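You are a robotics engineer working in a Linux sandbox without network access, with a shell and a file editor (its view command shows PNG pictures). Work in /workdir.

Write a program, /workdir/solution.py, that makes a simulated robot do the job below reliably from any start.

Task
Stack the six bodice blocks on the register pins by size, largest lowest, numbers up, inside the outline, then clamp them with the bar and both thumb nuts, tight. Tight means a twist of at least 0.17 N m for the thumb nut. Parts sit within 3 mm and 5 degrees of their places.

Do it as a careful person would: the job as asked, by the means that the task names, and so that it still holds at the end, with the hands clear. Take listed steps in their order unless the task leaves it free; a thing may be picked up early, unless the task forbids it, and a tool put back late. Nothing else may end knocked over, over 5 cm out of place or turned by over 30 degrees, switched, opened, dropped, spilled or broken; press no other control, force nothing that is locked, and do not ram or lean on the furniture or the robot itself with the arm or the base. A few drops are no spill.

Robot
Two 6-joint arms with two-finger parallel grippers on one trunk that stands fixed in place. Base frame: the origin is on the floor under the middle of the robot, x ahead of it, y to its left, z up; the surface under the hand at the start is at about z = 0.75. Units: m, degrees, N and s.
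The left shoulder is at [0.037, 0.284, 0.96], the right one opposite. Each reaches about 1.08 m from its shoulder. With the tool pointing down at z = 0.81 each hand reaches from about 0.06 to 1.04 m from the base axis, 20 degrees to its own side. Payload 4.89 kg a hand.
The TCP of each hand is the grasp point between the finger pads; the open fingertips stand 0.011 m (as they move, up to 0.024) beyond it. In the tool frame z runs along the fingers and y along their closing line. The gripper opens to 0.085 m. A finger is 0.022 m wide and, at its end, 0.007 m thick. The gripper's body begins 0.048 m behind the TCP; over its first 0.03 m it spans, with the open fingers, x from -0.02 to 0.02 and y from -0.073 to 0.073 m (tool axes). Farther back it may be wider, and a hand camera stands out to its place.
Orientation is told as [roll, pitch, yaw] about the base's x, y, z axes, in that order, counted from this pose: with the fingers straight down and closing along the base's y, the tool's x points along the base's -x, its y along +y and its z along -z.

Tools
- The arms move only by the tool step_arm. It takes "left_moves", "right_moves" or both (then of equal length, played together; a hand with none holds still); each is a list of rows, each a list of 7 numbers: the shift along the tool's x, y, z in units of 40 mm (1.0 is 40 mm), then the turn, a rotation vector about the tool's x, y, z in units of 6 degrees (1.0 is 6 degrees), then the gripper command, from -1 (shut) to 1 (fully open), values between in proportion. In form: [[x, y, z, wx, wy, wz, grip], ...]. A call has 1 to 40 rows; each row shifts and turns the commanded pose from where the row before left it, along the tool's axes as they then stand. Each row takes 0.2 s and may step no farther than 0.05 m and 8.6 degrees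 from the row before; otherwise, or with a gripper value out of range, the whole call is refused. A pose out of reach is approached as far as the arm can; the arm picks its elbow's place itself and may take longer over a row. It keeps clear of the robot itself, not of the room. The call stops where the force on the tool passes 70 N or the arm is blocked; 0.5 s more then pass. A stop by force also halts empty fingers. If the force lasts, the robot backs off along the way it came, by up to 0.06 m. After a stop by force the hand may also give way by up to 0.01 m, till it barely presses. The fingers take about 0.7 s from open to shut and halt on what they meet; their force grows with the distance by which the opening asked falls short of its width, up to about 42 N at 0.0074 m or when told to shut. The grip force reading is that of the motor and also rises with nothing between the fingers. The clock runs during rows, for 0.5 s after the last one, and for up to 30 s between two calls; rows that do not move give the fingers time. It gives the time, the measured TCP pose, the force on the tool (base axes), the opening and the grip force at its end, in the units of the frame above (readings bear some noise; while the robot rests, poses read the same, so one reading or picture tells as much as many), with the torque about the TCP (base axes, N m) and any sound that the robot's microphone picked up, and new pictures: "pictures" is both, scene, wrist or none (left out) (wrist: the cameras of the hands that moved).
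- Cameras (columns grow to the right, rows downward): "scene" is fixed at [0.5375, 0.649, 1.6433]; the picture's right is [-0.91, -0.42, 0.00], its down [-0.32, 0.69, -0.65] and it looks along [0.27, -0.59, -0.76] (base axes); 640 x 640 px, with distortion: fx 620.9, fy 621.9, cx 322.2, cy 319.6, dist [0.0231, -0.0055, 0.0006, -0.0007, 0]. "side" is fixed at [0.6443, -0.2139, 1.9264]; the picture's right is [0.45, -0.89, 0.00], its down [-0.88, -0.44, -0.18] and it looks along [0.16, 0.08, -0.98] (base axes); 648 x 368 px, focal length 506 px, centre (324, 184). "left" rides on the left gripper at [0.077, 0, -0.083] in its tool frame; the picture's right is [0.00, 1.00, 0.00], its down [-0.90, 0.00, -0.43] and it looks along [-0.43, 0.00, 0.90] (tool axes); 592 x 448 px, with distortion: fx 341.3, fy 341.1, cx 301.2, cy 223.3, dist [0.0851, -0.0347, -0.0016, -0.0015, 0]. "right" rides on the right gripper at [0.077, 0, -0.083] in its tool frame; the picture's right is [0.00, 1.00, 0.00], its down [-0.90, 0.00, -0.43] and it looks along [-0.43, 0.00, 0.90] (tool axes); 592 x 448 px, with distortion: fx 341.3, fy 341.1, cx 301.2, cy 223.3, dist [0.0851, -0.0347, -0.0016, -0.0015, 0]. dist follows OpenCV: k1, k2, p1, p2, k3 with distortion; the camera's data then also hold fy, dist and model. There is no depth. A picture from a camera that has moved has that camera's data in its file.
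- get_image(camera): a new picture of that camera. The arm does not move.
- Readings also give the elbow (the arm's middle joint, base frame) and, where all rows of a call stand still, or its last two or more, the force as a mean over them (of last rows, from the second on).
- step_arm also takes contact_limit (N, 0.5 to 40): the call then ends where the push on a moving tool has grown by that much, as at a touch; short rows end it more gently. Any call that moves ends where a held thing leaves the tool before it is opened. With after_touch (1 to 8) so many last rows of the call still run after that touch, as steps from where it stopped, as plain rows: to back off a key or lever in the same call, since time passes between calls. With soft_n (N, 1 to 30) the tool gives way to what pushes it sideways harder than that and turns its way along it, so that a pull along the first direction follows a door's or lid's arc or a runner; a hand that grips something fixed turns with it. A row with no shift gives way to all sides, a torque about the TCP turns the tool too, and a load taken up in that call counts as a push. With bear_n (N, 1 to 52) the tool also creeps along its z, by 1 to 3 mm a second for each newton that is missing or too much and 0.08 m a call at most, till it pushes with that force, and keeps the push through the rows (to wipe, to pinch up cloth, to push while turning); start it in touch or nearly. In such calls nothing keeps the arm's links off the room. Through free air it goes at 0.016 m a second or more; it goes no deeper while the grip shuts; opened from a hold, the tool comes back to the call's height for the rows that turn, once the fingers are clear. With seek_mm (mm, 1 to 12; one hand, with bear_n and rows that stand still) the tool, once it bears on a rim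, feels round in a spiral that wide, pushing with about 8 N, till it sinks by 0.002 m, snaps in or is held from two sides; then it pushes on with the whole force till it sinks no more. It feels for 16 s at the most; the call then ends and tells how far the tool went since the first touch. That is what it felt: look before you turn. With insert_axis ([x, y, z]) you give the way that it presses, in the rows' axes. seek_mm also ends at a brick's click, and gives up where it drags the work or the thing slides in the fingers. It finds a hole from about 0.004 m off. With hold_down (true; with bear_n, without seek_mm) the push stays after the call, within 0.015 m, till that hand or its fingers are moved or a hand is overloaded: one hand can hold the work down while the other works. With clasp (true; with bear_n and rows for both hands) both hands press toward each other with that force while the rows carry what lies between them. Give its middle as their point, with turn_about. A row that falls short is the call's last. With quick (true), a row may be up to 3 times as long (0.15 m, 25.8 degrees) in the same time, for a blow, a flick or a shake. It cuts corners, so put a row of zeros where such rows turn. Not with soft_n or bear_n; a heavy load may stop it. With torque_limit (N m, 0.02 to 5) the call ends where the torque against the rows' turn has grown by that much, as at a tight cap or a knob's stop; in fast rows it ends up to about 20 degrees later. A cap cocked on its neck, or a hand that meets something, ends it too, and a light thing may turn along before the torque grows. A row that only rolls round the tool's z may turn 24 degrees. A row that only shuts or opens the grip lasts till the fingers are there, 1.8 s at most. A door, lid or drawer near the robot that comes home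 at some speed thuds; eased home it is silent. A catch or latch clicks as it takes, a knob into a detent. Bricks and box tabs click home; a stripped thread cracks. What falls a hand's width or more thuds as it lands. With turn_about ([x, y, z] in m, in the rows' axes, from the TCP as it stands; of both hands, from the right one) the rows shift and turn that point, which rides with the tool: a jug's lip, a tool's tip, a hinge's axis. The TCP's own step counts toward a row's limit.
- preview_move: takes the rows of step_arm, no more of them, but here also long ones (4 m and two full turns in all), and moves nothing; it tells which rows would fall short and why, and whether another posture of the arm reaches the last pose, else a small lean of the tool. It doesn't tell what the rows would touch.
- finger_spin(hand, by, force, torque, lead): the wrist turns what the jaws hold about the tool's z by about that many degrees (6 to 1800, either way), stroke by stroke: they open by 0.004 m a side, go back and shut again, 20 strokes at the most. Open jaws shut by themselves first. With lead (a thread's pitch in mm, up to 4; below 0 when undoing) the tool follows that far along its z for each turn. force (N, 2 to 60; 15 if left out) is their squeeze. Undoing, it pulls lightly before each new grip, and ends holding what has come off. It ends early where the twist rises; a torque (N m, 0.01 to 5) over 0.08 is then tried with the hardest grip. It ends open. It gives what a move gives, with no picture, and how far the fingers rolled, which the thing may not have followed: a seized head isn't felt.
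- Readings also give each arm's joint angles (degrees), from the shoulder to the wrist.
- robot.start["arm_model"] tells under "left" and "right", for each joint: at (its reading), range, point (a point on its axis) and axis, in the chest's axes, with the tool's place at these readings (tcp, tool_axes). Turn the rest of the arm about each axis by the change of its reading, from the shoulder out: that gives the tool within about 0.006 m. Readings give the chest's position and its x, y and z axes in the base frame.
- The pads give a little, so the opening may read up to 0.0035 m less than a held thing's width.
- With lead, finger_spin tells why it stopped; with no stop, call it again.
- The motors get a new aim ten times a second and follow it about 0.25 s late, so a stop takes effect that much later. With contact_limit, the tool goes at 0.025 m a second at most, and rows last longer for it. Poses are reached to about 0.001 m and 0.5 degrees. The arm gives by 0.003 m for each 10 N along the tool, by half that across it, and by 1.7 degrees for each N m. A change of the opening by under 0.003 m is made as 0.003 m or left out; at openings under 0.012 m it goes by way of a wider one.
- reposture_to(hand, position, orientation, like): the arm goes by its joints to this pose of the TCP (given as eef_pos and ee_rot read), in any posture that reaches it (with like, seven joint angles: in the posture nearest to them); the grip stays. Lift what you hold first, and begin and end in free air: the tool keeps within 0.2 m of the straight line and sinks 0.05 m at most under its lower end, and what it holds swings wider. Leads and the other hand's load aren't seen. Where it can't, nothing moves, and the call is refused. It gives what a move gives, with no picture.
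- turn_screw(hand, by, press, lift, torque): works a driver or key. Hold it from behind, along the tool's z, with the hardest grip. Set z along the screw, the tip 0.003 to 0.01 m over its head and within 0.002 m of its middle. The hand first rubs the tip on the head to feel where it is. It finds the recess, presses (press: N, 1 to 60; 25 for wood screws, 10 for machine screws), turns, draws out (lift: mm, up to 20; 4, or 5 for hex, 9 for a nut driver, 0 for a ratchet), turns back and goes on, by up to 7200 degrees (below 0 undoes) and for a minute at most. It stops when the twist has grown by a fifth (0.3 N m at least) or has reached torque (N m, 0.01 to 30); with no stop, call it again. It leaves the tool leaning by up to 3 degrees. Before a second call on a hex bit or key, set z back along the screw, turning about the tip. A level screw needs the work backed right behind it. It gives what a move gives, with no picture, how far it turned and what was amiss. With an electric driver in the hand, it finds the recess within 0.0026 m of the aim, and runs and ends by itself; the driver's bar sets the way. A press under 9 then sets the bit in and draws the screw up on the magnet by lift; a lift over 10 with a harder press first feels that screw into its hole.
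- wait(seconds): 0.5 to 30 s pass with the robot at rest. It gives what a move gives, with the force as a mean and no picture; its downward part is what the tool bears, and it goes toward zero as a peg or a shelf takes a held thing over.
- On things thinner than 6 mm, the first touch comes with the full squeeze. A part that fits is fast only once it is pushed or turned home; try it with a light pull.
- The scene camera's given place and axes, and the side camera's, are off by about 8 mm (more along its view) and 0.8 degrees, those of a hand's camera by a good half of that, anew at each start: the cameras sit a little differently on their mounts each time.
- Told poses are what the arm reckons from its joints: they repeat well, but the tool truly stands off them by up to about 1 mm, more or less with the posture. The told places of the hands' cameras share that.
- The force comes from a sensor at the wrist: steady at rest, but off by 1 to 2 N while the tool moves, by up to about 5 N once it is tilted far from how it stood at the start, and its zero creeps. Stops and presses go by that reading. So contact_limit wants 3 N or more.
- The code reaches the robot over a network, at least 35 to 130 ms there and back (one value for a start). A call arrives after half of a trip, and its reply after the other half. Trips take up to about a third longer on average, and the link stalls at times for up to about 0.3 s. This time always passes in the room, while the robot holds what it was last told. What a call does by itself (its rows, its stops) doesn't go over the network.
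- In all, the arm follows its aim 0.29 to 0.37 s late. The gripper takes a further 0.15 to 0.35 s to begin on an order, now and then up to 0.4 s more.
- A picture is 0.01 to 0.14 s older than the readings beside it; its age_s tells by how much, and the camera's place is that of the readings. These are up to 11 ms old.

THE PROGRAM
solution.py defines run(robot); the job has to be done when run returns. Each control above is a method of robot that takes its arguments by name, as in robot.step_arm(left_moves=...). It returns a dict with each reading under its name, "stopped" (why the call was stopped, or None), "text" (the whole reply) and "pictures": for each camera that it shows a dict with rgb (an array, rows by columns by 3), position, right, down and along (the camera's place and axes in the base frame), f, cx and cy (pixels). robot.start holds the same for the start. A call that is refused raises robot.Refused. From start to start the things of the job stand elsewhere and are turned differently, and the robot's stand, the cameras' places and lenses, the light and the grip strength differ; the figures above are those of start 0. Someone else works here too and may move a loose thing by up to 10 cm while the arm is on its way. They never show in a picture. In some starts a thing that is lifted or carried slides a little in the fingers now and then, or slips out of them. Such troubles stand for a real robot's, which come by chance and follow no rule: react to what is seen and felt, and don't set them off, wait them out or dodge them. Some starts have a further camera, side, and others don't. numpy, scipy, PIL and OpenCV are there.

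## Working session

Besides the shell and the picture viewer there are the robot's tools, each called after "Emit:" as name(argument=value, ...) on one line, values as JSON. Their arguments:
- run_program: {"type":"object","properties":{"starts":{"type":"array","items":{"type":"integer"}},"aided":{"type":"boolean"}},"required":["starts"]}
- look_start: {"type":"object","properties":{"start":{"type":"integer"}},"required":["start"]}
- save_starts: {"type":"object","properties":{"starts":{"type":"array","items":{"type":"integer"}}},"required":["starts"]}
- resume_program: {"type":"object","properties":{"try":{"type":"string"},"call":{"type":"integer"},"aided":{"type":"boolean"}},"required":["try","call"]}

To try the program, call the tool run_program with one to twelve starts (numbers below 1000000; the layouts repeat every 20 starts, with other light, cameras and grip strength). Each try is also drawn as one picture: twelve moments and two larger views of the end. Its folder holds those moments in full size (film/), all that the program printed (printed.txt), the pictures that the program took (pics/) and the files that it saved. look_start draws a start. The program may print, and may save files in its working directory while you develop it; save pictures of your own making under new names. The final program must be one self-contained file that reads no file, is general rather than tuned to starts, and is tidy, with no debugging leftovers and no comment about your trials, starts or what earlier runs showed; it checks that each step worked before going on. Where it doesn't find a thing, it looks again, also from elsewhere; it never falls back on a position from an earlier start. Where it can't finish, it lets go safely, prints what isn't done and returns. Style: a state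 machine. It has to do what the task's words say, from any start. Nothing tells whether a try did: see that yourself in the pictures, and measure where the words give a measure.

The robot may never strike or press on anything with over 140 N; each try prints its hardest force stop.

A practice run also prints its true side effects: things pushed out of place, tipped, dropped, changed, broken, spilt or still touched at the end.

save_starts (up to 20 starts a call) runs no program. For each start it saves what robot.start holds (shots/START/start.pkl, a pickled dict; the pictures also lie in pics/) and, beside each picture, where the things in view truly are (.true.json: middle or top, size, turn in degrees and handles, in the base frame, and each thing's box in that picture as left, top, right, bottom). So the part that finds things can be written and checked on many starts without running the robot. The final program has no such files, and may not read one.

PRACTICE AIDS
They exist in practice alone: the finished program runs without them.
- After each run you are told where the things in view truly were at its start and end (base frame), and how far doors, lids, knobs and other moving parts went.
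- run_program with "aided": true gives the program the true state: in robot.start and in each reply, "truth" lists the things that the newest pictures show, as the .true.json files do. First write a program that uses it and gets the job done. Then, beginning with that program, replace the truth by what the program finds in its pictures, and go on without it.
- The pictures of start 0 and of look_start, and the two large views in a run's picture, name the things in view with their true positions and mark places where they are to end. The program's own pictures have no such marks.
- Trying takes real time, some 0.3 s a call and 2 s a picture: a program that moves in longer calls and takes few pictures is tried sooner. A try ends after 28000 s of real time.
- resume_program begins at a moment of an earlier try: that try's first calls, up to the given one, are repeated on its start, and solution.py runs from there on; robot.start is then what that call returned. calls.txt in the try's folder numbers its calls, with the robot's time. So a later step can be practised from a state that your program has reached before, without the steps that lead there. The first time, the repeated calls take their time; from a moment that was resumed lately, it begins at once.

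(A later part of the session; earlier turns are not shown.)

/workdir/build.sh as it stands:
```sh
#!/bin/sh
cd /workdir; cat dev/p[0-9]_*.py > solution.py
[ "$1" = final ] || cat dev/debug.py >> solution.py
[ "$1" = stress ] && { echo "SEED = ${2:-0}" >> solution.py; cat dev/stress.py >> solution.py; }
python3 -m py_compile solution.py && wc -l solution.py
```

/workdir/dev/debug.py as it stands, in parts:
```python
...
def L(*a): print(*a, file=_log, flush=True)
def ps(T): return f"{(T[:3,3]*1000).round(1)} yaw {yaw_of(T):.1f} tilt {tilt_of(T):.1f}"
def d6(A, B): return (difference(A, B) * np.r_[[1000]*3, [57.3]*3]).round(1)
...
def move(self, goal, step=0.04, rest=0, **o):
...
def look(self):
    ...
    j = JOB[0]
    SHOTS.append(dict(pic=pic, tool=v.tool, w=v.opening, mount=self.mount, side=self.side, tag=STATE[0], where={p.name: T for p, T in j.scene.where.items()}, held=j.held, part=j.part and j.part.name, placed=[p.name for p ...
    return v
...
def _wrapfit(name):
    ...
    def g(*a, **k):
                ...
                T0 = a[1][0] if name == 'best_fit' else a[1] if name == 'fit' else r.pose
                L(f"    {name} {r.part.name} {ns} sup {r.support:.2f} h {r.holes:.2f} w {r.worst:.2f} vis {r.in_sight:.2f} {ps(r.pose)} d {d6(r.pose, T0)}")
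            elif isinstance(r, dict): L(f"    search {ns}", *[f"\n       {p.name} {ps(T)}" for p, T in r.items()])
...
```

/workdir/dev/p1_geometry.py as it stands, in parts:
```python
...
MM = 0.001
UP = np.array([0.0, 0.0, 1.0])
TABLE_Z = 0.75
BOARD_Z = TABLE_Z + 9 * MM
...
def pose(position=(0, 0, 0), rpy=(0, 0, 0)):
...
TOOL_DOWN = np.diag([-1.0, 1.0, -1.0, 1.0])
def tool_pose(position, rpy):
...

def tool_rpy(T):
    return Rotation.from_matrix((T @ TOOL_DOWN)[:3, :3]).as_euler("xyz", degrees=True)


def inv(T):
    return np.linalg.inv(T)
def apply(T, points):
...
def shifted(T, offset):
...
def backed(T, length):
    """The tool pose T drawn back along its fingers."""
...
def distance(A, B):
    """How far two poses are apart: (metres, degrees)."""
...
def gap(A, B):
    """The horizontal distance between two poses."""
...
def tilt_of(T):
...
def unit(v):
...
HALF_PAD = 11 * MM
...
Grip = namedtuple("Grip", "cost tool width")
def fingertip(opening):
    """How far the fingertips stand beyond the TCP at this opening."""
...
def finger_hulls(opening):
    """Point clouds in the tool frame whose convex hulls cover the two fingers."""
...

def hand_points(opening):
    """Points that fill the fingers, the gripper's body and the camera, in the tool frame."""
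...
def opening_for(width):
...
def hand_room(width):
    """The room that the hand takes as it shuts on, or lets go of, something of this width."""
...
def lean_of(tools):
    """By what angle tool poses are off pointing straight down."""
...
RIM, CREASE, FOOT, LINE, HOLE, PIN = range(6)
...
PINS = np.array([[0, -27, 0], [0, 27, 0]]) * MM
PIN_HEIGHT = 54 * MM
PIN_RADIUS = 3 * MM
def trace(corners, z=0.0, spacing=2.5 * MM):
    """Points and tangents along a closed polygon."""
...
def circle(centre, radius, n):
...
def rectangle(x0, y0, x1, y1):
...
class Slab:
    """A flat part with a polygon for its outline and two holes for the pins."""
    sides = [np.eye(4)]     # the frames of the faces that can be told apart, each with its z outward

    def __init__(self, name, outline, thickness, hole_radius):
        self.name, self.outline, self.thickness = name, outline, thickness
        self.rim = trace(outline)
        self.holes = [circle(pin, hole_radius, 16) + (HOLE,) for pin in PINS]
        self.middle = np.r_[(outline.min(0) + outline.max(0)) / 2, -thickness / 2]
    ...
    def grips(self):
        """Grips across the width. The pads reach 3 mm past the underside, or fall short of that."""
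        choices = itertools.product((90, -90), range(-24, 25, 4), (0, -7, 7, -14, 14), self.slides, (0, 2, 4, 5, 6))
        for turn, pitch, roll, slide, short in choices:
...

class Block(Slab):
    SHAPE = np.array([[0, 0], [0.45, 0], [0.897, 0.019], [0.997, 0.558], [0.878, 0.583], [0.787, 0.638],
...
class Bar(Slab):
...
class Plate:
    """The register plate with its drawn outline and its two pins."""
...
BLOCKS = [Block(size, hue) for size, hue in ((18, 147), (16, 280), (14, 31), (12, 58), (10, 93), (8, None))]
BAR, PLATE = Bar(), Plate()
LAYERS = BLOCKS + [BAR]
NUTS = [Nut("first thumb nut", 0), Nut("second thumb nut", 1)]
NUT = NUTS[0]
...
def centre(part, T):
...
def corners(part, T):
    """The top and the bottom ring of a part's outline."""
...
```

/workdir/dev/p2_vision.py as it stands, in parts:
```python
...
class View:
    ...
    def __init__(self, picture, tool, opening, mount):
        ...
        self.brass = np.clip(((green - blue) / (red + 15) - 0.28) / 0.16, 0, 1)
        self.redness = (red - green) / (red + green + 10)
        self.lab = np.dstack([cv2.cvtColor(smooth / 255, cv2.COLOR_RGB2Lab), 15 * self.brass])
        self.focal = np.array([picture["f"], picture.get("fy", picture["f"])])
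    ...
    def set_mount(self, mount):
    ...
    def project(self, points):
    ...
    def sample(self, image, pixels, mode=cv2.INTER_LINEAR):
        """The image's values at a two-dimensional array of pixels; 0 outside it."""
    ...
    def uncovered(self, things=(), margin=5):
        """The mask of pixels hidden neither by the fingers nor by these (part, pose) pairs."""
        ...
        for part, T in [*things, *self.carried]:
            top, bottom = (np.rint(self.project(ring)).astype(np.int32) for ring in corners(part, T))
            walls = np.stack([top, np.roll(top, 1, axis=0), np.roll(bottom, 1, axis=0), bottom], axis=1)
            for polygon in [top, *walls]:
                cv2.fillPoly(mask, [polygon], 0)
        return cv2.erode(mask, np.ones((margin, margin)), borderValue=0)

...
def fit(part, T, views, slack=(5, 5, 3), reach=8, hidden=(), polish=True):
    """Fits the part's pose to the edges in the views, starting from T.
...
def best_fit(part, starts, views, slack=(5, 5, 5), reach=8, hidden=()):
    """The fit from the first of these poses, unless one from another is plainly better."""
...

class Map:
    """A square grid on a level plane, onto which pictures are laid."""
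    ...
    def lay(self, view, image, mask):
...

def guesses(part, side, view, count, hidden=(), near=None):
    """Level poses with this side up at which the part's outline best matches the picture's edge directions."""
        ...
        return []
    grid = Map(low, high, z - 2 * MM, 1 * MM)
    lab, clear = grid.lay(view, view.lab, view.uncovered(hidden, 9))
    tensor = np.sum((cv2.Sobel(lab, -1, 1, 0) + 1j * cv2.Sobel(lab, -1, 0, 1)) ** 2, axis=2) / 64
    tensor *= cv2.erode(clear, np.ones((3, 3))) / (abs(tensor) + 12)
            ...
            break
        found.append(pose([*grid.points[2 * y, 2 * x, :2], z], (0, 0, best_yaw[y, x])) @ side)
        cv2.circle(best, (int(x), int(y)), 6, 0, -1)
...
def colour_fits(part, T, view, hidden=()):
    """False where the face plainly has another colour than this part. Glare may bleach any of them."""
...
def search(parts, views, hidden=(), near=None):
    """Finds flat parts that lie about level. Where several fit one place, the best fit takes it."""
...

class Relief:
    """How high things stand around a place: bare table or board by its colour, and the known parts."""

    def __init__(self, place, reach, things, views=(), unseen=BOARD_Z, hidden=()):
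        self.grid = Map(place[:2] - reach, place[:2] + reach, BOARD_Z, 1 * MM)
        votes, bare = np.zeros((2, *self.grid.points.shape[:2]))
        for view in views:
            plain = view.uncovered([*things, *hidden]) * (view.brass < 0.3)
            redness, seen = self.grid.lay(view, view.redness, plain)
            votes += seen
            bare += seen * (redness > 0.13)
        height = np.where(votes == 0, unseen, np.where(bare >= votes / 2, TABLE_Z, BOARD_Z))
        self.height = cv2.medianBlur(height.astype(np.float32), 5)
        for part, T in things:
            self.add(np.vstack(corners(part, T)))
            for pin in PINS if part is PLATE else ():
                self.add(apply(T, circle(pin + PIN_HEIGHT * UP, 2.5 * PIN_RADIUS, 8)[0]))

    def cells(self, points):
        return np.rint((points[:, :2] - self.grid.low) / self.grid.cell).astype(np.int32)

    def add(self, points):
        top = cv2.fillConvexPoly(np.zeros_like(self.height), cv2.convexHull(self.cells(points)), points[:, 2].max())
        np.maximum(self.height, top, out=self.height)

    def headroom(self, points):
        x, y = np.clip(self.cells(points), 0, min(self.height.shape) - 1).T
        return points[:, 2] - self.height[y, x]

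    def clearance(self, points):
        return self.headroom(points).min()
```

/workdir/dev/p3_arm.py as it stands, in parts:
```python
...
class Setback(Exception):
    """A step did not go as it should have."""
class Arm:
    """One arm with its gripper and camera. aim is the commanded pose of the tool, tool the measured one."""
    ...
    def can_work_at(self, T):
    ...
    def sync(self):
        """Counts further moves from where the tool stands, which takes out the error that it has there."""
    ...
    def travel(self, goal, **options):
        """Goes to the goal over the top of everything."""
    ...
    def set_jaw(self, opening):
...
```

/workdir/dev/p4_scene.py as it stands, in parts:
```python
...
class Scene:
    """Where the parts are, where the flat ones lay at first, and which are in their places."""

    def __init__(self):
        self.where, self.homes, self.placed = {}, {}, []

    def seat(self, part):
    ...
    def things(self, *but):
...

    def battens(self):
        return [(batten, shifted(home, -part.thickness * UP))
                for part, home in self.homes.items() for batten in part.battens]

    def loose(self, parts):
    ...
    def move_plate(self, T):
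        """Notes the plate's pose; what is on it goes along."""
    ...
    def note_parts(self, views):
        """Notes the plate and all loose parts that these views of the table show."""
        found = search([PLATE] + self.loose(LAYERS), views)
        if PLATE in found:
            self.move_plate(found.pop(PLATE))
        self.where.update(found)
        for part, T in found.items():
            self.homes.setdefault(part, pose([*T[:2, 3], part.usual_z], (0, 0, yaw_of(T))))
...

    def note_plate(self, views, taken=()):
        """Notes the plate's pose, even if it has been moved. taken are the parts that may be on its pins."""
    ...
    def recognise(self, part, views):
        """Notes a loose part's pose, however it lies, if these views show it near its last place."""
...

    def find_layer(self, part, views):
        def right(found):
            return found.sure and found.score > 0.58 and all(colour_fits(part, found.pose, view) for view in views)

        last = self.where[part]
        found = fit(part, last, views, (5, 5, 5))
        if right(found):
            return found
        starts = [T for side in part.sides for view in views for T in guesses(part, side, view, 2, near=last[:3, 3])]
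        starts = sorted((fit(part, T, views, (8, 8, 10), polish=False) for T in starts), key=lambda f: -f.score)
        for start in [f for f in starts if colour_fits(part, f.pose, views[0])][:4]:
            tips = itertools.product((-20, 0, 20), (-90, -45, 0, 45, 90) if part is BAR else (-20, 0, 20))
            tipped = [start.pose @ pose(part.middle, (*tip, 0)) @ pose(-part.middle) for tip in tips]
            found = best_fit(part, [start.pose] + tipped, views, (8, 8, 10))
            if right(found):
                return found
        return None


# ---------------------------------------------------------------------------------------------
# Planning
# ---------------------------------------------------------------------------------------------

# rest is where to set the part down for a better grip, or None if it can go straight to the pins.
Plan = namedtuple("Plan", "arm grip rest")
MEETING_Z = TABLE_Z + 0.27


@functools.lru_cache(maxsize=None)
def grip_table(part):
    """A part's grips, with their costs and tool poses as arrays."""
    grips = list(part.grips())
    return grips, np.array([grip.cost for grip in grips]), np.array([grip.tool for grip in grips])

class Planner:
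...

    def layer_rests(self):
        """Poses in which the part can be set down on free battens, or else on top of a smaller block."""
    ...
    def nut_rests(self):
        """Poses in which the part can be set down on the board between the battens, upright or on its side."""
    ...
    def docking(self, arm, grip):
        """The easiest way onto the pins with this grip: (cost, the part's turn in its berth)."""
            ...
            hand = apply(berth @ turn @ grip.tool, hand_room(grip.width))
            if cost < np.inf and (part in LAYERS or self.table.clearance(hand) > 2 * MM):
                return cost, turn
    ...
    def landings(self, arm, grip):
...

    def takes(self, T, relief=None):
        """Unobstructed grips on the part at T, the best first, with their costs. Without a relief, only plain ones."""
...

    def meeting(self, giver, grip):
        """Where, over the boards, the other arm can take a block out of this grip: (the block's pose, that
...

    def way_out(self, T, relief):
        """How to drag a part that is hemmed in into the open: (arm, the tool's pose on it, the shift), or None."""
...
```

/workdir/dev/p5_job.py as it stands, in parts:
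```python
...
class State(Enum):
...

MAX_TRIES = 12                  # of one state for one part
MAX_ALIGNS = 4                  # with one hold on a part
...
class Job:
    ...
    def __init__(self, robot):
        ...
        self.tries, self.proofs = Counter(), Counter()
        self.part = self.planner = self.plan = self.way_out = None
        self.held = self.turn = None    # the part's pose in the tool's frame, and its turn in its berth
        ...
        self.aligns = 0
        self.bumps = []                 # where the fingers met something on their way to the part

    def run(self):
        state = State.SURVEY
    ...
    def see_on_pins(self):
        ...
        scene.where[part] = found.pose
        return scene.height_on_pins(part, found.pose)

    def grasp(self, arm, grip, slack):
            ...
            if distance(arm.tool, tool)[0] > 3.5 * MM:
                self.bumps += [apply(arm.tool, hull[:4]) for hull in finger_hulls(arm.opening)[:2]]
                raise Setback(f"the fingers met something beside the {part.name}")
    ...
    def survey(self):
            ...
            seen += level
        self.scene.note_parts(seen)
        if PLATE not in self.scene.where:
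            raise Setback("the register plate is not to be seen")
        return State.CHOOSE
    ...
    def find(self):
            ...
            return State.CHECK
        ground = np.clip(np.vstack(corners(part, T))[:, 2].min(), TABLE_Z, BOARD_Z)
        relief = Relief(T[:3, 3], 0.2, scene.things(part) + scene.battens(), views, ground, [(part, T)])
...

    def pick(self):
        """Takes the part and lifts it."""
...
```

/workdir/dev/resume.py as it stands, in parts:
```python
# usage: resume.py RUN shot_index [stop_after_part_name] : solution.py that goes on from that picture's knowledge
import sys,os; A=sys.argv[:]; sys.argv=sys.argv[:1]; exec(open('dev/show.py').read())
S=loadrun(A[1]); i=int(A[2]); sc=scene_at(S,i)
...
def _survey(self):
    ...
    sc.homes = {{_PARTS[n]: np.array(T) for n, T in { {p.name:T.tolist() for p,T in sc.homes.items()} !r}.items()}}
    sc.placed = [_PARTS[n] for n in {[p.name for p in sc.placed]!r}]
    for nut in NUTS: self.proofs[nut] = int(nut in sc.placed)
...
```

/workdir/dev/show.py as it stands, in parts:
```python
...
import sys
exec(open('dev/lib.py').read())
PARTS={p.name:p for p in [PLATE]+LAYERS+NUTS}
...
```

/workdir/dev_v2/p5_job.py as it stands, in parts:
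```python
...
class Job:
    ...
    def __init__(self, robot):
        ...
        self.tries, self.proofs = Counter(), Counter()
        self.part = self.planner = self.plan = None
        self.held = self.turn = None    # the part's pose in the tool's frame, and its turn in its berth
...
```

```bash
cd /workdir; python3 - <<'E'
def sub(f, a, b, n=1):
    s=open(f).read(); assert s.count(a)>=1, (f,a); assert n!=1 or s.count(a)==1, (f,a,s.count(a)); open(f,'w').write(s.replace(a,b))
def between(f,a,b,new):
    s=open(f).read(); i=s.index(a); k=s.index(b,i) if b else len(s); open(f,'w').write(s[:i]+new+s[k:])
g='dev/p1_geometry.py'
sub(g,'''def tool_rpy(T):
    return Rotation.from_matrix((T @ TOOL_DOWN)[:3, :3]).as_euler("xyz", degrees=True)


''','')
sub(g,'''    """A flat part with a polygon for its outline and two holes for the pins."""''','''    """A flat part with a polygon for its outline and, given their radius, two holes for the pins."""''')
sub(g,"def __init__(self, name, outline, thickness, hole_radius):","def __init__(self, name, outline, thickness, hole_radius=None):")
sub(g,"+ (HOLE,) for pin in PINS]","+ (HOLE,) for pin in PINS if hole_radius]")
sub(g,'''BAR, PLATE = Bar(), Plate()
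''','''BAR, PLATE = Bar(), Plate()
BOARD = Slab("parts board", rectangle(-140, -105, 140, 105), BOARD_Z - TABLE_Z)
''')
between(g,'''        choices = itertools.product((90, -90)''','class Block(Slab)','''        choices = itertools.product((90, -90), range(-24, 25, 4), range(-21, 22, 7), self.slides, (0, 2, 4, 5, 6))
        for turn, pitch, roll, slide, short in choices:
            deepest, slope = self.thickness + (3 - short) * MM, abs(np.sin(np.radians(pitch)))
            depth = deepest - HALF_PAD * slope
            surest = depth - min(abs(slide), 6) * MM * slope
            if surest > 2.5 * MM:
                point = self.grip_point + [0, slide * MM, -depth - self.width / 2 * abs(np.sin(np.radians(roll)))]
                tool = backed(tool_pose(point, (roll, pitch, turn)), fingertip(self.width))
                cost = abs(pitch) + 1.5 * abs(roll) + abs(slide) + short + 3 * max(0, 7 - surest / MM) ** 2
                yield from (Grip(cost, side @ tool, self.width) for side in self.sides)


''')
open(g,'a').write('''

def faces(part, T):
    """The polygons of a part's top and walls, which together cover it from any side."""
    top, bottom = corners(part, T)
    return [top, *np.stack([top, np.roll(top, 1, axis=0), np.roll(bottom, 1, axis=0), bottom], axis=1)]
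''')

v='dev/p2_vision.py'
sub(v,"        self.redness = (red - green) / (red + green + 10)\n","")
sub(v,'''            top, bottom = (np.rint(self.project(ring)).astype(np.int32) for ring in corners(part, T))
            walls = np.stack([top, np.roll(top, 1, axis=0), np.roll(bottom, 1, axis=0), bottom], axis=1)
            for polygon in [top, *walls]:
                cv2.fillPoly(mask, [polygon], 0)
''','''            for face in faces(part, T):
                cv2.fillPoly(mask, [np.rint(self.project(face)).astype(np.int32)], 0)
''')
between(v,'class Map:','def guesses(','')
sub(v,'''    grid = Map(low, high, z - 2 * MM, 1 * MM)
    lab, clear = grid.lay(view, view.lab, view.uncovered(hidden, 9))
''','''    grid = np.stack(np.meshgrid(*map(np.arange, low, high, (MM, MM))), axis=-1)
    pixels = view.project(np.insert(grid, 2, z - 2 * MM, axis=-1))
    lab, clear = view.sample(view.lab, pixels), view.sample(view.uncovered(hidden, 9), pixels, cv2.INTER_NEAREST)
''')
sub(v,"grid.points[2 * y, 2 * x, :2]","grid[2 * y, 2 * x]")
between(v,'\n\nclass Relief:',None,'')

s='dev/p4_scene.py'
sub(s,'''    """Where the parts are, where the flat ones lay at first, and which are in their places."""

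    def __init__(self):
        self.where, self.homes, self.placed = {}, {}, []
''','''    """Where the parts and boards are, where the flat parts lay at first, and which are in their places."""

    def __init__(self):
        self.where, self.homes, self.boards, self.placed = {}, {}, [], []
''')
sub(s,'''    def battens(self):
        return [(batten, shifted(home, -part.thickness * UP))
                for part, home in self.homes.items() for batten in part.battens]
''','''    def fixtures(self):
        battens = [(batten, shifted(home, -part.thickness * UP))
                   for part, home in self.homes.items() for batten in part.battens]
        return battens + [(BOARD, T) for T in self.boards]
''')
sub(s,'''    def note_plate(self, views, taken=()):''','''    def note_boards(self, views):
        """Notes the boards, on each of which the blocks lie in a row of three."""
        starts = [home @ pose((x * MM, -21 * MM, BOARD_Z - part.usual_z))
                  for part, home in self.homes.items() if part in BLOCKS for x in (-85, 8, 101)]
        fits = [fit(BOARD, T, views, (15, 0.05, 0.01), 16, polish=False) for T in starts]
        for found in sorted(fits, key=lambda f: -f.support):
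            if found.support > 0.3 and all(gap(found.pose, T) > 0.25 for T in self.boards):
                self.boards.append(found.pose)

    def note_plate(self, views, taken=()):''')
sub(s,'''        found = search([PLATE] + self.loose(LAYERS), views)
        if PLATE in found:
            self.move_plate(found.pop(PLATE))
        self.where.update(found)
''','''        for T in search([PLATE], views).values():
            self.move_plate(T)
        found = search(self.loose(LAYERS), views, [(part, self.where[part]) for part in self.placed])
        self.where.update(found)
''')
between(s,'    def find_layer(self','# ---','''    def find_layer(self, part, views):
        def coloured(found):
            return all(colour_fits(part, found.pose, view) for view in views)

        def starts():
            yield fit(part, self.where[part], views, (5, 5, 5))
            fits = []
            for view, side, hidden in itertools.product(views, part.sides, ([], self.things(part, PLATE))):
                for T in guesses(part, side, view, 2, hidden, self.where[part][:3, 3]):
                    sight = (view.eye - T[:3, 3]) / (view.eye[2] - T[2, 3])
                    fits += [fit(part, shifted(T, rise * MM * sight), views, (8, 8, 10), polish=False)
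                             for rise in (-15, 0, 15, 30)]
            tried = []
            for found in sorted(filter(coloured, fits), key=lambda f: -f.score):
                if all(np.any(np.greater(distance(found.pose, T), (0.012, 20))) for T in tried):
                    tried.append(found.pose)
                    yield found

        tips = list(itertools.product((-20, 0, 20), (-90, -45, 0, 45, 90) if part is BAR else (-40, -20, -8, 8, 20, 40)))
        for found in itertools.islice(starts(), 7):
            tipped = [found.pose @ pose(part.middle, (*tip, 0)) @ pose(-part.middle) for tip in tips]
            found = best_fit(part, [found.pose] + tipped, views, (8, 8, 10))
            if found.sure and found.score > 0.58 and coloured(found) and not self.is_another(part, found.pose):
                return found
        return None

    def is_another(self, part, T):
        """Whether a part at T would lie where another one is known to."""
        return any(np.linalg.norm(centre(part, T) - centre(other, self.where[other])) < 4 * MM
                   for other in self.placed if other is not part)


''')
between(s,'@functools.lru_cache(maxsize=None)\ndef grip_table','    def layer_rests','''class Relief:
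    """How high things stand over the table, on a grid of millimetres."""
    SIZE = 1400

    def __init__(self, middle, things):
        self.low = middle[:2] - self.SIZE / 2 * MM
        self.height = np.full((self.SIZE, self.SIZE), TABLE_Z)
        for part, T in things:
            for face in faces(part, T):
                self.add(face)
            for pin in PINS if part is PLATE else ():
                self.add(apply(T, circle(pin + PIN_HEIGHT * UP, 2.5 * PIN_RADIUS, 8)[0]))

    def cells(self, points):
        return np.clip(np.rint((points[..., :2] - self.low) / MM), 0, self.SIZE - 1).astype(np.int32)

    def add(self, polygon):
        cells = self.cells(polygon)
        x, y, width, depth = cv2.boundingRect(cells)
        patch = self.height[y:y + depth, x:x + width]
        np.maximum(patch, cv2.fillPoly(np.zeros_like(patch), [cells - (x, y)], polygon[:, 2].max()), out=patch)

    def headroom(self, points):
        cells = self.cells(points)
        return points[..., 2] - self.height[cells[..., 1], cells[..., 0]]

    def clearance(self, points):
        return self.headroom(points).min()


@functools.lru_cache(maxsize=None)
def grip_table(part):
    """A part's grips, with their costs, tool poses and the corners of their open fingertips as arrays."""
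    grips = list(part.grips())
    tips = {width: np.vstack(fingertips(opening_for(width))) for width in {grip.width for grip in grips}}
    return (grips, np.array([grip.cost for grip in grips]), np.array([grip.tool for grip in grips]),
            np.array([apply(grip.tool, tips[grip.width]) for grip in grips]))


class Planner:
    """Chooses how to take one part and how to bring it to the pins."""

    def __init__(self, scene, part, arms, bumps):
        """arms lists the working arm first. bumps are patches where the fingers have met something unknown."""
        self.scene, self.part, self.arms = scene, part, arms
        self.relief = Relief(scene.where[PLATE][:3, 3], scene.things(part) + scene.fixtures())
        for bump in bumps:
            self.relief.add(bump)
        self.rests = np.reshape(self.layer_rests() if part in LAYERS else self.nut_rests(), (-1, 4, 4))

''')
sub(s,"self.table.clearance","self.relief.clearance",2)
between(s,'    def takes(self','    def meeting(self','''    def takes(self, T, max_cost=np.inf):
        """Unobstructed grips on the part at T, the best first, with their costs."""
        grips, costs, tools, tips = grip_table(self.part)
        leans, camera_low = lean_of(T @ tools), np.maximum(0, -(T @ tools)[:, 2, 0])
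        usable = (leans < Arm.MAX_LEAN) & (costs < max_cost) & (self.relief.headroom(apply(T, tips)).min(axis=1) > 0)
        costs = costs + leans ** 2 / 60 + 10 * camera_low
        for i in sorted(np.flatnonzero(usable), key=lambda i: costs[i]):
            if self.relief.clearance(apply(T @ tools[i], hand_room(grips[i].width))) > 0.6 * MM:
                yield costs[i], grips[i]

    def holds(self, T):
        """Each arm with each grip by which it can take the part at T, the best first."""
        return ((arm, grip) for _, grip in self.takes(T) for arm in self.arms if arm.can_work_at(T @ grip.tool))

    def direct(self, T, max_cost=np.inf):
        """The best plan that brings the part from T straight to the pins, or None."""
        least, best = np.inf, None
        for cost, grip in self.takes(T, max_cost):
            if cost >= least:
                break
            tool = T @ grip.tool
            for change, arm in enumerate(self.arms if lean_of(grip.tool) < Arm.MAX_LEAN else ()):
                total = cost + 2 * change + arm.strain(tool, backed(tool, 0.035))
                total += self.docking(arm, grip)[0] if total < least else 0
                if total < least:
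                    least, best = total, Plan(arm, grip, None)
        return best

    def by_rest(self, T):
        """A plan that sets the part down where a plain grip takes it on to the pins, or None."""
        tried = set()
        for arm, grip in itertools.islice(self.holds(T), 300):
            for rest in self.landings(arm, grip):
                place = tuple(rest[:3, 2 if self.part in NUTS else 0:].round(3).flat)
                if place not in tried and self.direct(rest, 50 if self.part in NUTS else 25):
                    return Plan(arm, grip, rest)
                tried.add(place)
        return None

    def by_hand_over(self, T):
        """A plan that takes a block which lies upside down so that it can be passed to the other hand, or None."""
        holds = itertools.islice(self.holds(T), 100)
        return next((Plan(arm, grip, None) for arm, grip in holds if self.meeting(arm, grip)), None)

    def plan(self, T):
        if self.part in BLOCKS and tilt_of(T) > 90:
            return self.by_hand_over(T)
        return self.direct(T) or self.by_rest(T)

''')
between(s,'    def way_out(self',None,'''    def way_out(self, T, blocked):
        """How to drag a part that is hemmed in into the open, though not the ways that have proved blocked
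        and not toward the table's edge: (arm, the tool's pose on the part, the shift), or None."""
        middle = centre(self.part, T)
        rim = apply(T, trace(self.part.outline, self.part.middle[2], 1.5 * MM)[0])
        around = np.vstack([rim + margin * MM * unit((rim - middle) * [1, 1, 0]) for margin in (6, 12, 18)])
        nearest = min([middle[0]] + [board[0, 3] - 0.06 for board in self.scene.boards])

        def crowding(shift):
            in_way = [np.sum(self.relief.headroom(rim + share * shift) < 0) for share in np.linspace(0.2, 1, 5)]
            return 10 * max(in_way) + np.sum(self.relief.headroom(around + shift) < 0) + np.linalg.norm(shift) / MM

        shifts = [shift for length in (0.025, 0.045) for shift in circle(0, length, 24)[0]
                  if middle[0] + shift[0] >= nearest and all(unit(shift) @ unit(way) < 0.8 for way in blocked)]
        tools = [backed(tool_pose(middle, (0, 0, turn)), fingertip(0)) for turn in range(0, 360, 30)]
        for shift in sorted(shifts, key=crowding):
            options = [(arm.strain(tool, shifted(tool, shift)), arm, tool) for arm in self.arms for tool in tools
                       if all(self.relief.clearance(apply(tool, hand_points(0)) + s) > -4 * MM for s in (0, shift))]
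            strain, arm, tool = min(options, key=lambda option: option[0], default=(np.inf, None, None))
            if strain < np.inf:
                return arm, tool, shift
        return None
''')
sub(g,'''def hand_points(opening):''','''def fingertips(opening):
    """The two polygons of the fingers' ends, in the tool frame."""
    half, tip = opening / 2 / MM, fingertip(opening)
    return [np.c_[rectangle(-11, side * half, 11, side * (half + 7)), np.full(4, tip)] for side in (-1, 1)]


def hand_points(opening):''')

j='dev/p5_job.py'
between(j,'''        ground = np.clip(''','    def pick(self)','''        self.planner = Planner(scene, part, self.arms, self.bumps)
        self.plan = self.planner.plan(T)
        return State.PICK if self.plan else State.DRAG

    def drag(self):
        """Draws a part that the fingers cannot get round into the open, with shut fingertips on top of it."""
        part, where = self.part, self.scene.where
        blocked = [shift for T, shift in self.drags if gap(T, where[part]) < 6 * MM]
        self.bumps, way_out = [], self.planner.way_out(where[part], blocked)
        if not way_out:
            self.drags = []
            raise Setback(f"there is no way to take the {part.name}")
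        arm, tool, shift = way_out
        self.drags.append((where[part], shift))
        self.take_turn(arm).set_jaw(0)
        arm.travel(shifted(tool, 0.025 * UP))
        if arm.move(shifted(tool, -3 * MM * UP), step=3 * MM, contact_limit=4):
            arm.move(shifted(arm.aim, shift), step=3 * MM, bear_n=6)
            arm.sync()
        arm.rise()
        where[part] = shifted(where[part], shift)
        return State.FIND

''')
sub(j,"self.part = self.planner = self.plan = self.way_out = None","self.part = self.planner = self.plan = None")
sub(j,'''        self.bumps = []                 # where the fingers met something on their way to the part
''','''        self.bumps = []                 # where the fingers met something on their way to the part
        self.drags = []                 # from which poses parts have been dragged, and which way
''')
sub(j,"[apply(arm.tool, hull[:4]) for hull in finger_hulls(arm.opening)[:2]]","[apply(arm.tool, tip) for tip in fingertips(arm.opening)]")
sub(j,'''        self.scene.note_parts(seen)
''','''        self.scene.note_parts(seen)
        self.scene.note_boards(seen)
''')
sub(j,"MAX_TRIES = 12 ","MAX_TRIES = 20 ")

d='dev/debug.py'
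sub(d,"def d6(","def tool_rpy(T): return Rotation.from_matrix((T @ TOOL_DOWN)[:3, :3]).as_euler('xyz', degrees=True)\nimport warnings; warnings.filterwarnings('ignore', 'Gimbal')\ndef d6(")
sub(d,"truth=self.reply.get('truth'))","truth=self.reply.get('truth'), boards=list(j.scene.boards))")
sub(d,'''                L(f"    {name} {r.part.name}''','''                if r.part is not BOARD and (r.support > 0.5 or STATE[0] != 'find' or name != 'fit'): L(f"    {name} {r.part.name}''')
sub(d,"if r.part is not BOARD and (r.support > 0.5 or STATE[0] != 'find' or name != 'fit')","if r.part is not BOARD and (STATE[0] != 'find' or name != 'fit')")
open('dev/lib.py','a').write("def tool_rpy(T): return Rotation.from_matrix((T @ TOOL_DOWN)[:3, :3]).as_euler('xyz', degrees=True)\nimport warnings; warnings.filterwarnings('ignore', 'Gimbal')\n")
h='dev/show.py'
between(h,'    return sc\ndef replan',None,'''    sc.boards=S[i].get('boards')
    if not sc.boards:
        sc.boards=[]; mounts={}; V=[]
        for s in S:
            if s['tag']!='survey': mounts.setdefault(s['side'],s['mount'])
        for k in list(range(6))+list(range(13,19)):
            v=mk(S[k]); v.set_mount(mounts.get(S[k]['side'],S[k]['mount'])); V.append(v)
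        sc.note_boards(V)
    return sc
def replan(run,idx,T=None):
    S=loadrun(run); sc=scene_at(S,idx[0]); part=PARTS[S[idx[0]]['part']]; V=[mk(S[i]) for i in idx]
    t=time.time(); ok=sc.recognise(part,V); f=fit(part,sc.where[part],V,(1,1,1),3); print(run[5:],idx[0],part.name,ok,ps(sc.where[part]),'score %.2f %.1fs'%(f.score,time.time()-t))
    if T is not None: sc.where[part]=T
    T=sc.where[part]; t=time.time()
    P=Planner(sc,part,[FArm('left'),FArm('right')],[]); p=P.plan(T) if ok else None
    if p: print('     plan %.1fs'%(time.time()-t), p.arm.side,'cost %.0f'%p.grip.cost,'grip',tool_rpy(p.grip.tool).round(),(p.grip.tool[:3,3]*1000).round(1),'tool',tool_rpy(T@p.grip.tool).round(),*([ps(p.rest),tool_rpy(p.rest@p.grip.tool).round()] if p.rest is not None else []))
    elif ok:
        w=P.way_out(T,[]); print('     drag %.1fs'%(time.time()-t), w and (w[0].side,(w[2]*1000).round()))
    return sc,P,p,V
def finds(run,only_after_drop=True):
    """first picture indices of the close views of each FIND"""
    import re; out=[]; armed=not only_after_drop; state=''
    for l in open(run+'/log.txt'):
        if 'DROP' in l or ('left the tool' in l and '!!' in l): armed=True
        m=re.match(r'([A-Z_]+) ',l)
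        if m: state=m[1]; new=True
        if state=='CHECK' and only_after_drop: armed=False
        m=re.match(r'    (best_fit|fit|fit_nut) [a-z0-9 ]*(\\[[0-9, ]*\\])',l)
        if m and state=='FIND' and new and armed: out.append(eval(m[2])); new=False
    return out
''')
sub('dev/resume.py',"    sc.placed = [","    sc.boards = [np.array(T) for T in {[T.tolist() for T in sc.boards]!r}]\n    sc.placed = [")
E
./build.sh; cat > /tmp/t.py <<'E'
import sys; sys.argv=sys.argv[:1]; exec(open('dev/show.py').read())
import functools; loadrun=functools.lru_cache(1)(loadrun)
for run in sorted(glob.glob('runs/027_*')):
    F=finds(run); S=loadrun(run); seen=Counter()
    for idx in F:
        seen[S[idx[0]]['part']]+=1
        if seen[S[idx[0]]['part']]<=(2 if '214' not in run else 5): replan(run,idx)
E
python3 /tmp/t.py 2>&1 | cut -c1-200
```

```text
1764 solution.py
027_start200 31 block 18 True [841.9 193.4 770.1] yaw -89.9 tilt 20.9 score 0.74 3.8s
     drag 0.2s ('left', array([45.,  0.,  0.]))
027_start200 34 block 18 True [852.4 193.6 769.2] yaw -89.8 tilt 19.6 score 0.74 3.4s
     drag 0.1s ('left', array([45.,  0.,  0.]))
027_start200 55 block 16 True [854.6 -31.4 769. ] yaw -42.1 tilt 8.7 score 0.81 3.1s
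     plan 0.1s right cost 12 grip [  0. -12.  90.] [ 9.5 13.1 12.3] tool [ 6. -6. 47.]
027_start200 62 block 16 True [799.  -40.5 772.6] yaw -91.7 tilt 0.4 score 0.84 0.1s
     plan 0.0s left cost 0 grip [ 0.  0. 90.] [ 9.5 17.2 10.4] tool [-0. -0. -2.]
027_start200 77 block 14 True [840.8 176.4 769.5] yaw -82.4 tilt 9.0 score 0.84 3.1s
     plan 0.1s left cost 16 grip [ 0.  0. 90.] [ 8.7 16.4 15. ] tool [-9.  2.  7.]
027_start200 92 block 12 True [823.2  28.3 772.6] yaw -95.5 tilt 12.9 score 0.72 3.4s
     plan 0.1s left cost 32 grip [ 0.  0. 90.] [ 7.9 15.6 16.5] tool [13.  0. -5.]
027_start200 107 block 10 True [855.4 154.6 771.8] yaw -101.8 tilt 0.5 score 0.77 3.4s
     drag 0.2s ('left', array([18., 18.,  0.]))
027_start200 110 block 10 True [875.  174.6 768.7] yaw -99.9 tilt 10.0 score 0.76 0.5s
     plan 0.0s left cost 16 grip [ 0.  0. 90.] [ 7.2 14.7 16. ] tool [-10.  -1. -10.]
027_start200 125 block 8 True [840.9 -11.4 767.9] yaw -131.8 tilt 13.8 score 0.77 3.2s
     plan 0.1s left cost 8 grip [ 0.  4. 90.] [ 6.4 15.4 15.2] tool [-10.  -5. -41.]
027_start200 140 clamp bar True [826.1 199.6 766.9] yaw 156.8 tilt 1.4 score 0.80 1.2s
     plan 0.1s left cost 8 grip [  0.   0. -90.] [ 0.  0. 18.] tool [-1. -0. 67.]
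027_start200 156 first thumb nut True [844.6  47.7 766.3] yaw 180.0 tilt 179.4 score 0.78 2.1s
     drag 0.6s ('left', array([-18., -18.,   0.]))
027_start200 162 first thumb nut True [813.7 -93.9 771.3] yaw 72.3 tilt 89.5 score 0.70 2.2s
     plan 0.8s left cost 42 grip [-180.   90.    0.] [-22.1   0.   -4.7] tool [  -0.    0. -148.] [809.4 -89.9 771. ] yaw 63.4 tilt 90.0 [   0.    0. -120.]
027_start202 31 block 18 True [756.1 187.9 775.8] yaw -112.1 tilt 16.3 score 0.73 3.5s
     drag 0.1s ('left', array([18., 18.,  0.]))
027_start202 46 block 16 True [756.    6.1 770.1] yaw -102.5 tilt 7.8 score 0.71 3.6s
     plan 0.0s left cost 38 grip [ 0.  0. 90.] [ 9.5 11.2 15.4] tool [  8.   1. -12.]
027_start202 61 block 14 True [755.2  31.3 774.2] yaw -91.3 tilt 9.0 score 0.64 3.4s
     plan 0.0s left cost 31 grip [ 0. -4. 90.] [ 8.7 15.  15.7] tool [ 9. -4. -2.]
027_start202 76 block 12 True [ 710.4 -190.3  769.2] yaw -65.7 tilt 5.4 score 0.68 3.4s
     plan 0.0s left cost 40 grip [ 0.  0. 90.] [  7.9 -22.4  13.5] tool [-4.  4. 24.]
027_start202 91 block 10 True [758.9 370.  769. ] yaw -101.5 tilt 8.1 score 0.71 3.3s
     plan 0.0s left cost 8 grip [ 0.  4. 90.] [ 7.2 16.2 14.7] tool [ -8.   1. -12.]
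027_start202 106 block 8 False [746.7  17.6 773. ] yaw -87.3 tilt 0.0 score 0.14 5.3s
027_start202 121 block 8 True [752.7  15.5 772.3] yaw -84.9 tilt 15.8 score 0.77 0.5s
     plan 0.0s left cost 41 grip [-7.  4. 90.] [ 3.8 15.4 14.3] tool [9. 2. 6.]
027_start202 136 clamp bar False [736.1  62.5 775. ] yaw 69.6 tilt 0.0 score 0.12 3.5s
027_start202 151 clamp bar True [746.6 170.2 758.1] yaw 91.3 tilt 6.0 score 0.65 1.8s
     plan 0.0s left cost 54 grip [  0.  15. 180.] [-4.6  0.  13.1] tool [  0.  21. -89.]
027_start205 31 block 18 True [755.6 329.2 769.4] yaw -86.7 tilt 8.4 score 0.73 3.5s
     drag 0.1s ('left', array([-22., -12.,   0.]))
027_start205 34 block 18 True [783.3 320.1 769.6] yaw -86.7 tilt 10.6 score 0.68 0.6s
     plan 0.0s left cost 30 grip [ 0.  0. 90.] [10.2  4.  13.9] tool [-11.   1.   3.]
027_start205 49 block 16 True [759.2 175.4 772.1] yaw -83.7 tilt 26.8 score 0.62 0.6s
     drag 0.1s ('left', array([22., 12.,  0.]))
027_start205 52 block 16 True [758.9 175.4 772.5] yaw -83.7 tilt 27.0 score 0.64 0.6s
     drag 0.1s ('left', array([22., 12.,  0.]))
027_start205 82 block 14 True [753.9 310.9 772. ] yaw -100.6 tilt 0.5 score 0.73 3.7s
     drag 0.1s ('left', array([18., 18.,  0.]))
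027_start205 85 block 14 True [770.8 327.8 768.9] yaw -96.1 tilt 9.1 score 0.73 0.5s
     plan 0.0s left cost 16 grip [ 0.  0. 90.] [ 8.7 16.4 15. ] tool [-9. -1. -6.]
027_start205 101 block 12 True [760.2 325.9 769.2] yaw -88.0 tilt 10.2 score 0.68 0.5s
     plan 0.0s left cost 16 grip [ 0.  0. 90.] [ 7.9 15.6 15.5] tool [-10.   0.   2.]
027_start205 116 block 10 True [752.6 319.1 764.3] yaw 63.1 tilt 173.2 score 0.74 3.1s
     plan 0.1s left cost 22 grip [180.   0. -90.] [  7.2  20.7 -22. ] tool [  6.   3. 153.]
027_start205 125 block 10 True [718.5 100.8 773.3] yaw -89.9 tilt 0.2 score 0.65 0.5s
     plan 0.0s left cost 0 grip [ 0.  0. 90.] [ 7.2 14.7 12. ] tool [-0.  0.  0.]
027_start205 140 block 8 False [744.7 145.5 773. ] yaw -83.3 tilt 0.0 score 0.07 5.6s
027_start205 155 block 8 True [767.4 -53.4 759. ] yaw 84.0 tilt 179.7 score 0.87 0.1s
     plan 0.1s left cost 16 grip [180.   0. -90.] [  6.4  13.9 -22.5] tool [ -0.   0. 174.]
027_start205 179 clamp bar True [720.8 177.2 775.2] yaw 15.4 tilt 16.6 score 0.65 1.7s
     plan 0.0s left cost 4 grip [  0.   0. -90.] [ 0.  0. 17.] tool [  7.  15. -73.]
027_start205 195 first thumb nut True [724.9 156.1 764.7] yaw 90.2 tilt 47.3 score 0.69 2.3s
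     plan 0.1s left cost 11 grip [  0. -22.   0.] [-6.7  0.  11.5] tool [ 0. 25. 90.]
027_start205 214 second thumb nut True [677.9  93.  773.6] yaw -150.0 tilt 7.4 score 0.77 2.4s
     plan 0.3s left cost 4 grip [  0.   8. 150.] [-2.   1.1 12.7] tool [4. 1. 0.]
027_start214 31 block 18 True [887.8 321.2 764.5] yaw 169.0 tilt 12.8 score 0.75 3.6s
     plan 0.0s left cost 0 grip [  0.   0. -90.] [10.2 18.   9.9] tool [11.  6. 80.]
027_start214 46 block 16 True [908.4  94.3 765. ] yaw 43.9 tilt 11.6 score 0.78 3.8s
     plan 0.0s left cost 14 grip [  0.  -8. -90.] [ 9.5 25.9 11.8] tool [  9.  -0. -46.]
027_start214 51 block 16 True [906.   98.6 766.3] yaw 43.9 tilt 12.6 score 0.76 0.6s
     plan 0.0s left cost 8 grip [  0.  -8. -90.] [ 9.5 19.9 11.8] tool [  9.   1. -46.]
027_start214 71 block 14 True [906.3 109.9 767.2] yaw 65.8 tilt 16.7 score 0.70 3.7s
     plan 0.0s left cost 8 grip [  0.  -4. -90.] [ 8.7 17.8 13.7] tool [ 16.   2. -24.]
027_start214 76 block 14 True [915.7 123.9 772.2] yaw 73.7 tilt 0.2 score 0.77 3.7s
     drag 0.1s ('left', array([-13., -22.,   0.]))
027_start214 79 block 14 True [897.1 103.9 764.3] yaw 75.1 tilt 16.1 score 0.72 0.6s
     plan 0.0s left cost 2 grip [  0.   0. -90.] [ 8.7 16.4 13. ] tool [ 16.   3. -14.]
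027_start214 82 block 14 True [897.3 104.3 764.5] yaw 75.1 tilt 12.6 score 0.63 0.6s
     plan 0.0s left cost 8 grip [  0.  -4. -90.] [ 8.7 17.8 13.7] tool [ 12.  -2. -15.]
027_start214 85 block 14 True [898.  102.4 764.4] yaw 73.6 tilt 15.0 score 0.68 3.8s
     plan 0.0s left cost 4 grip [  0.  -4. -90.] [ 8.7 17.8 11.7] tool [ 15.  -1. -17.]
```

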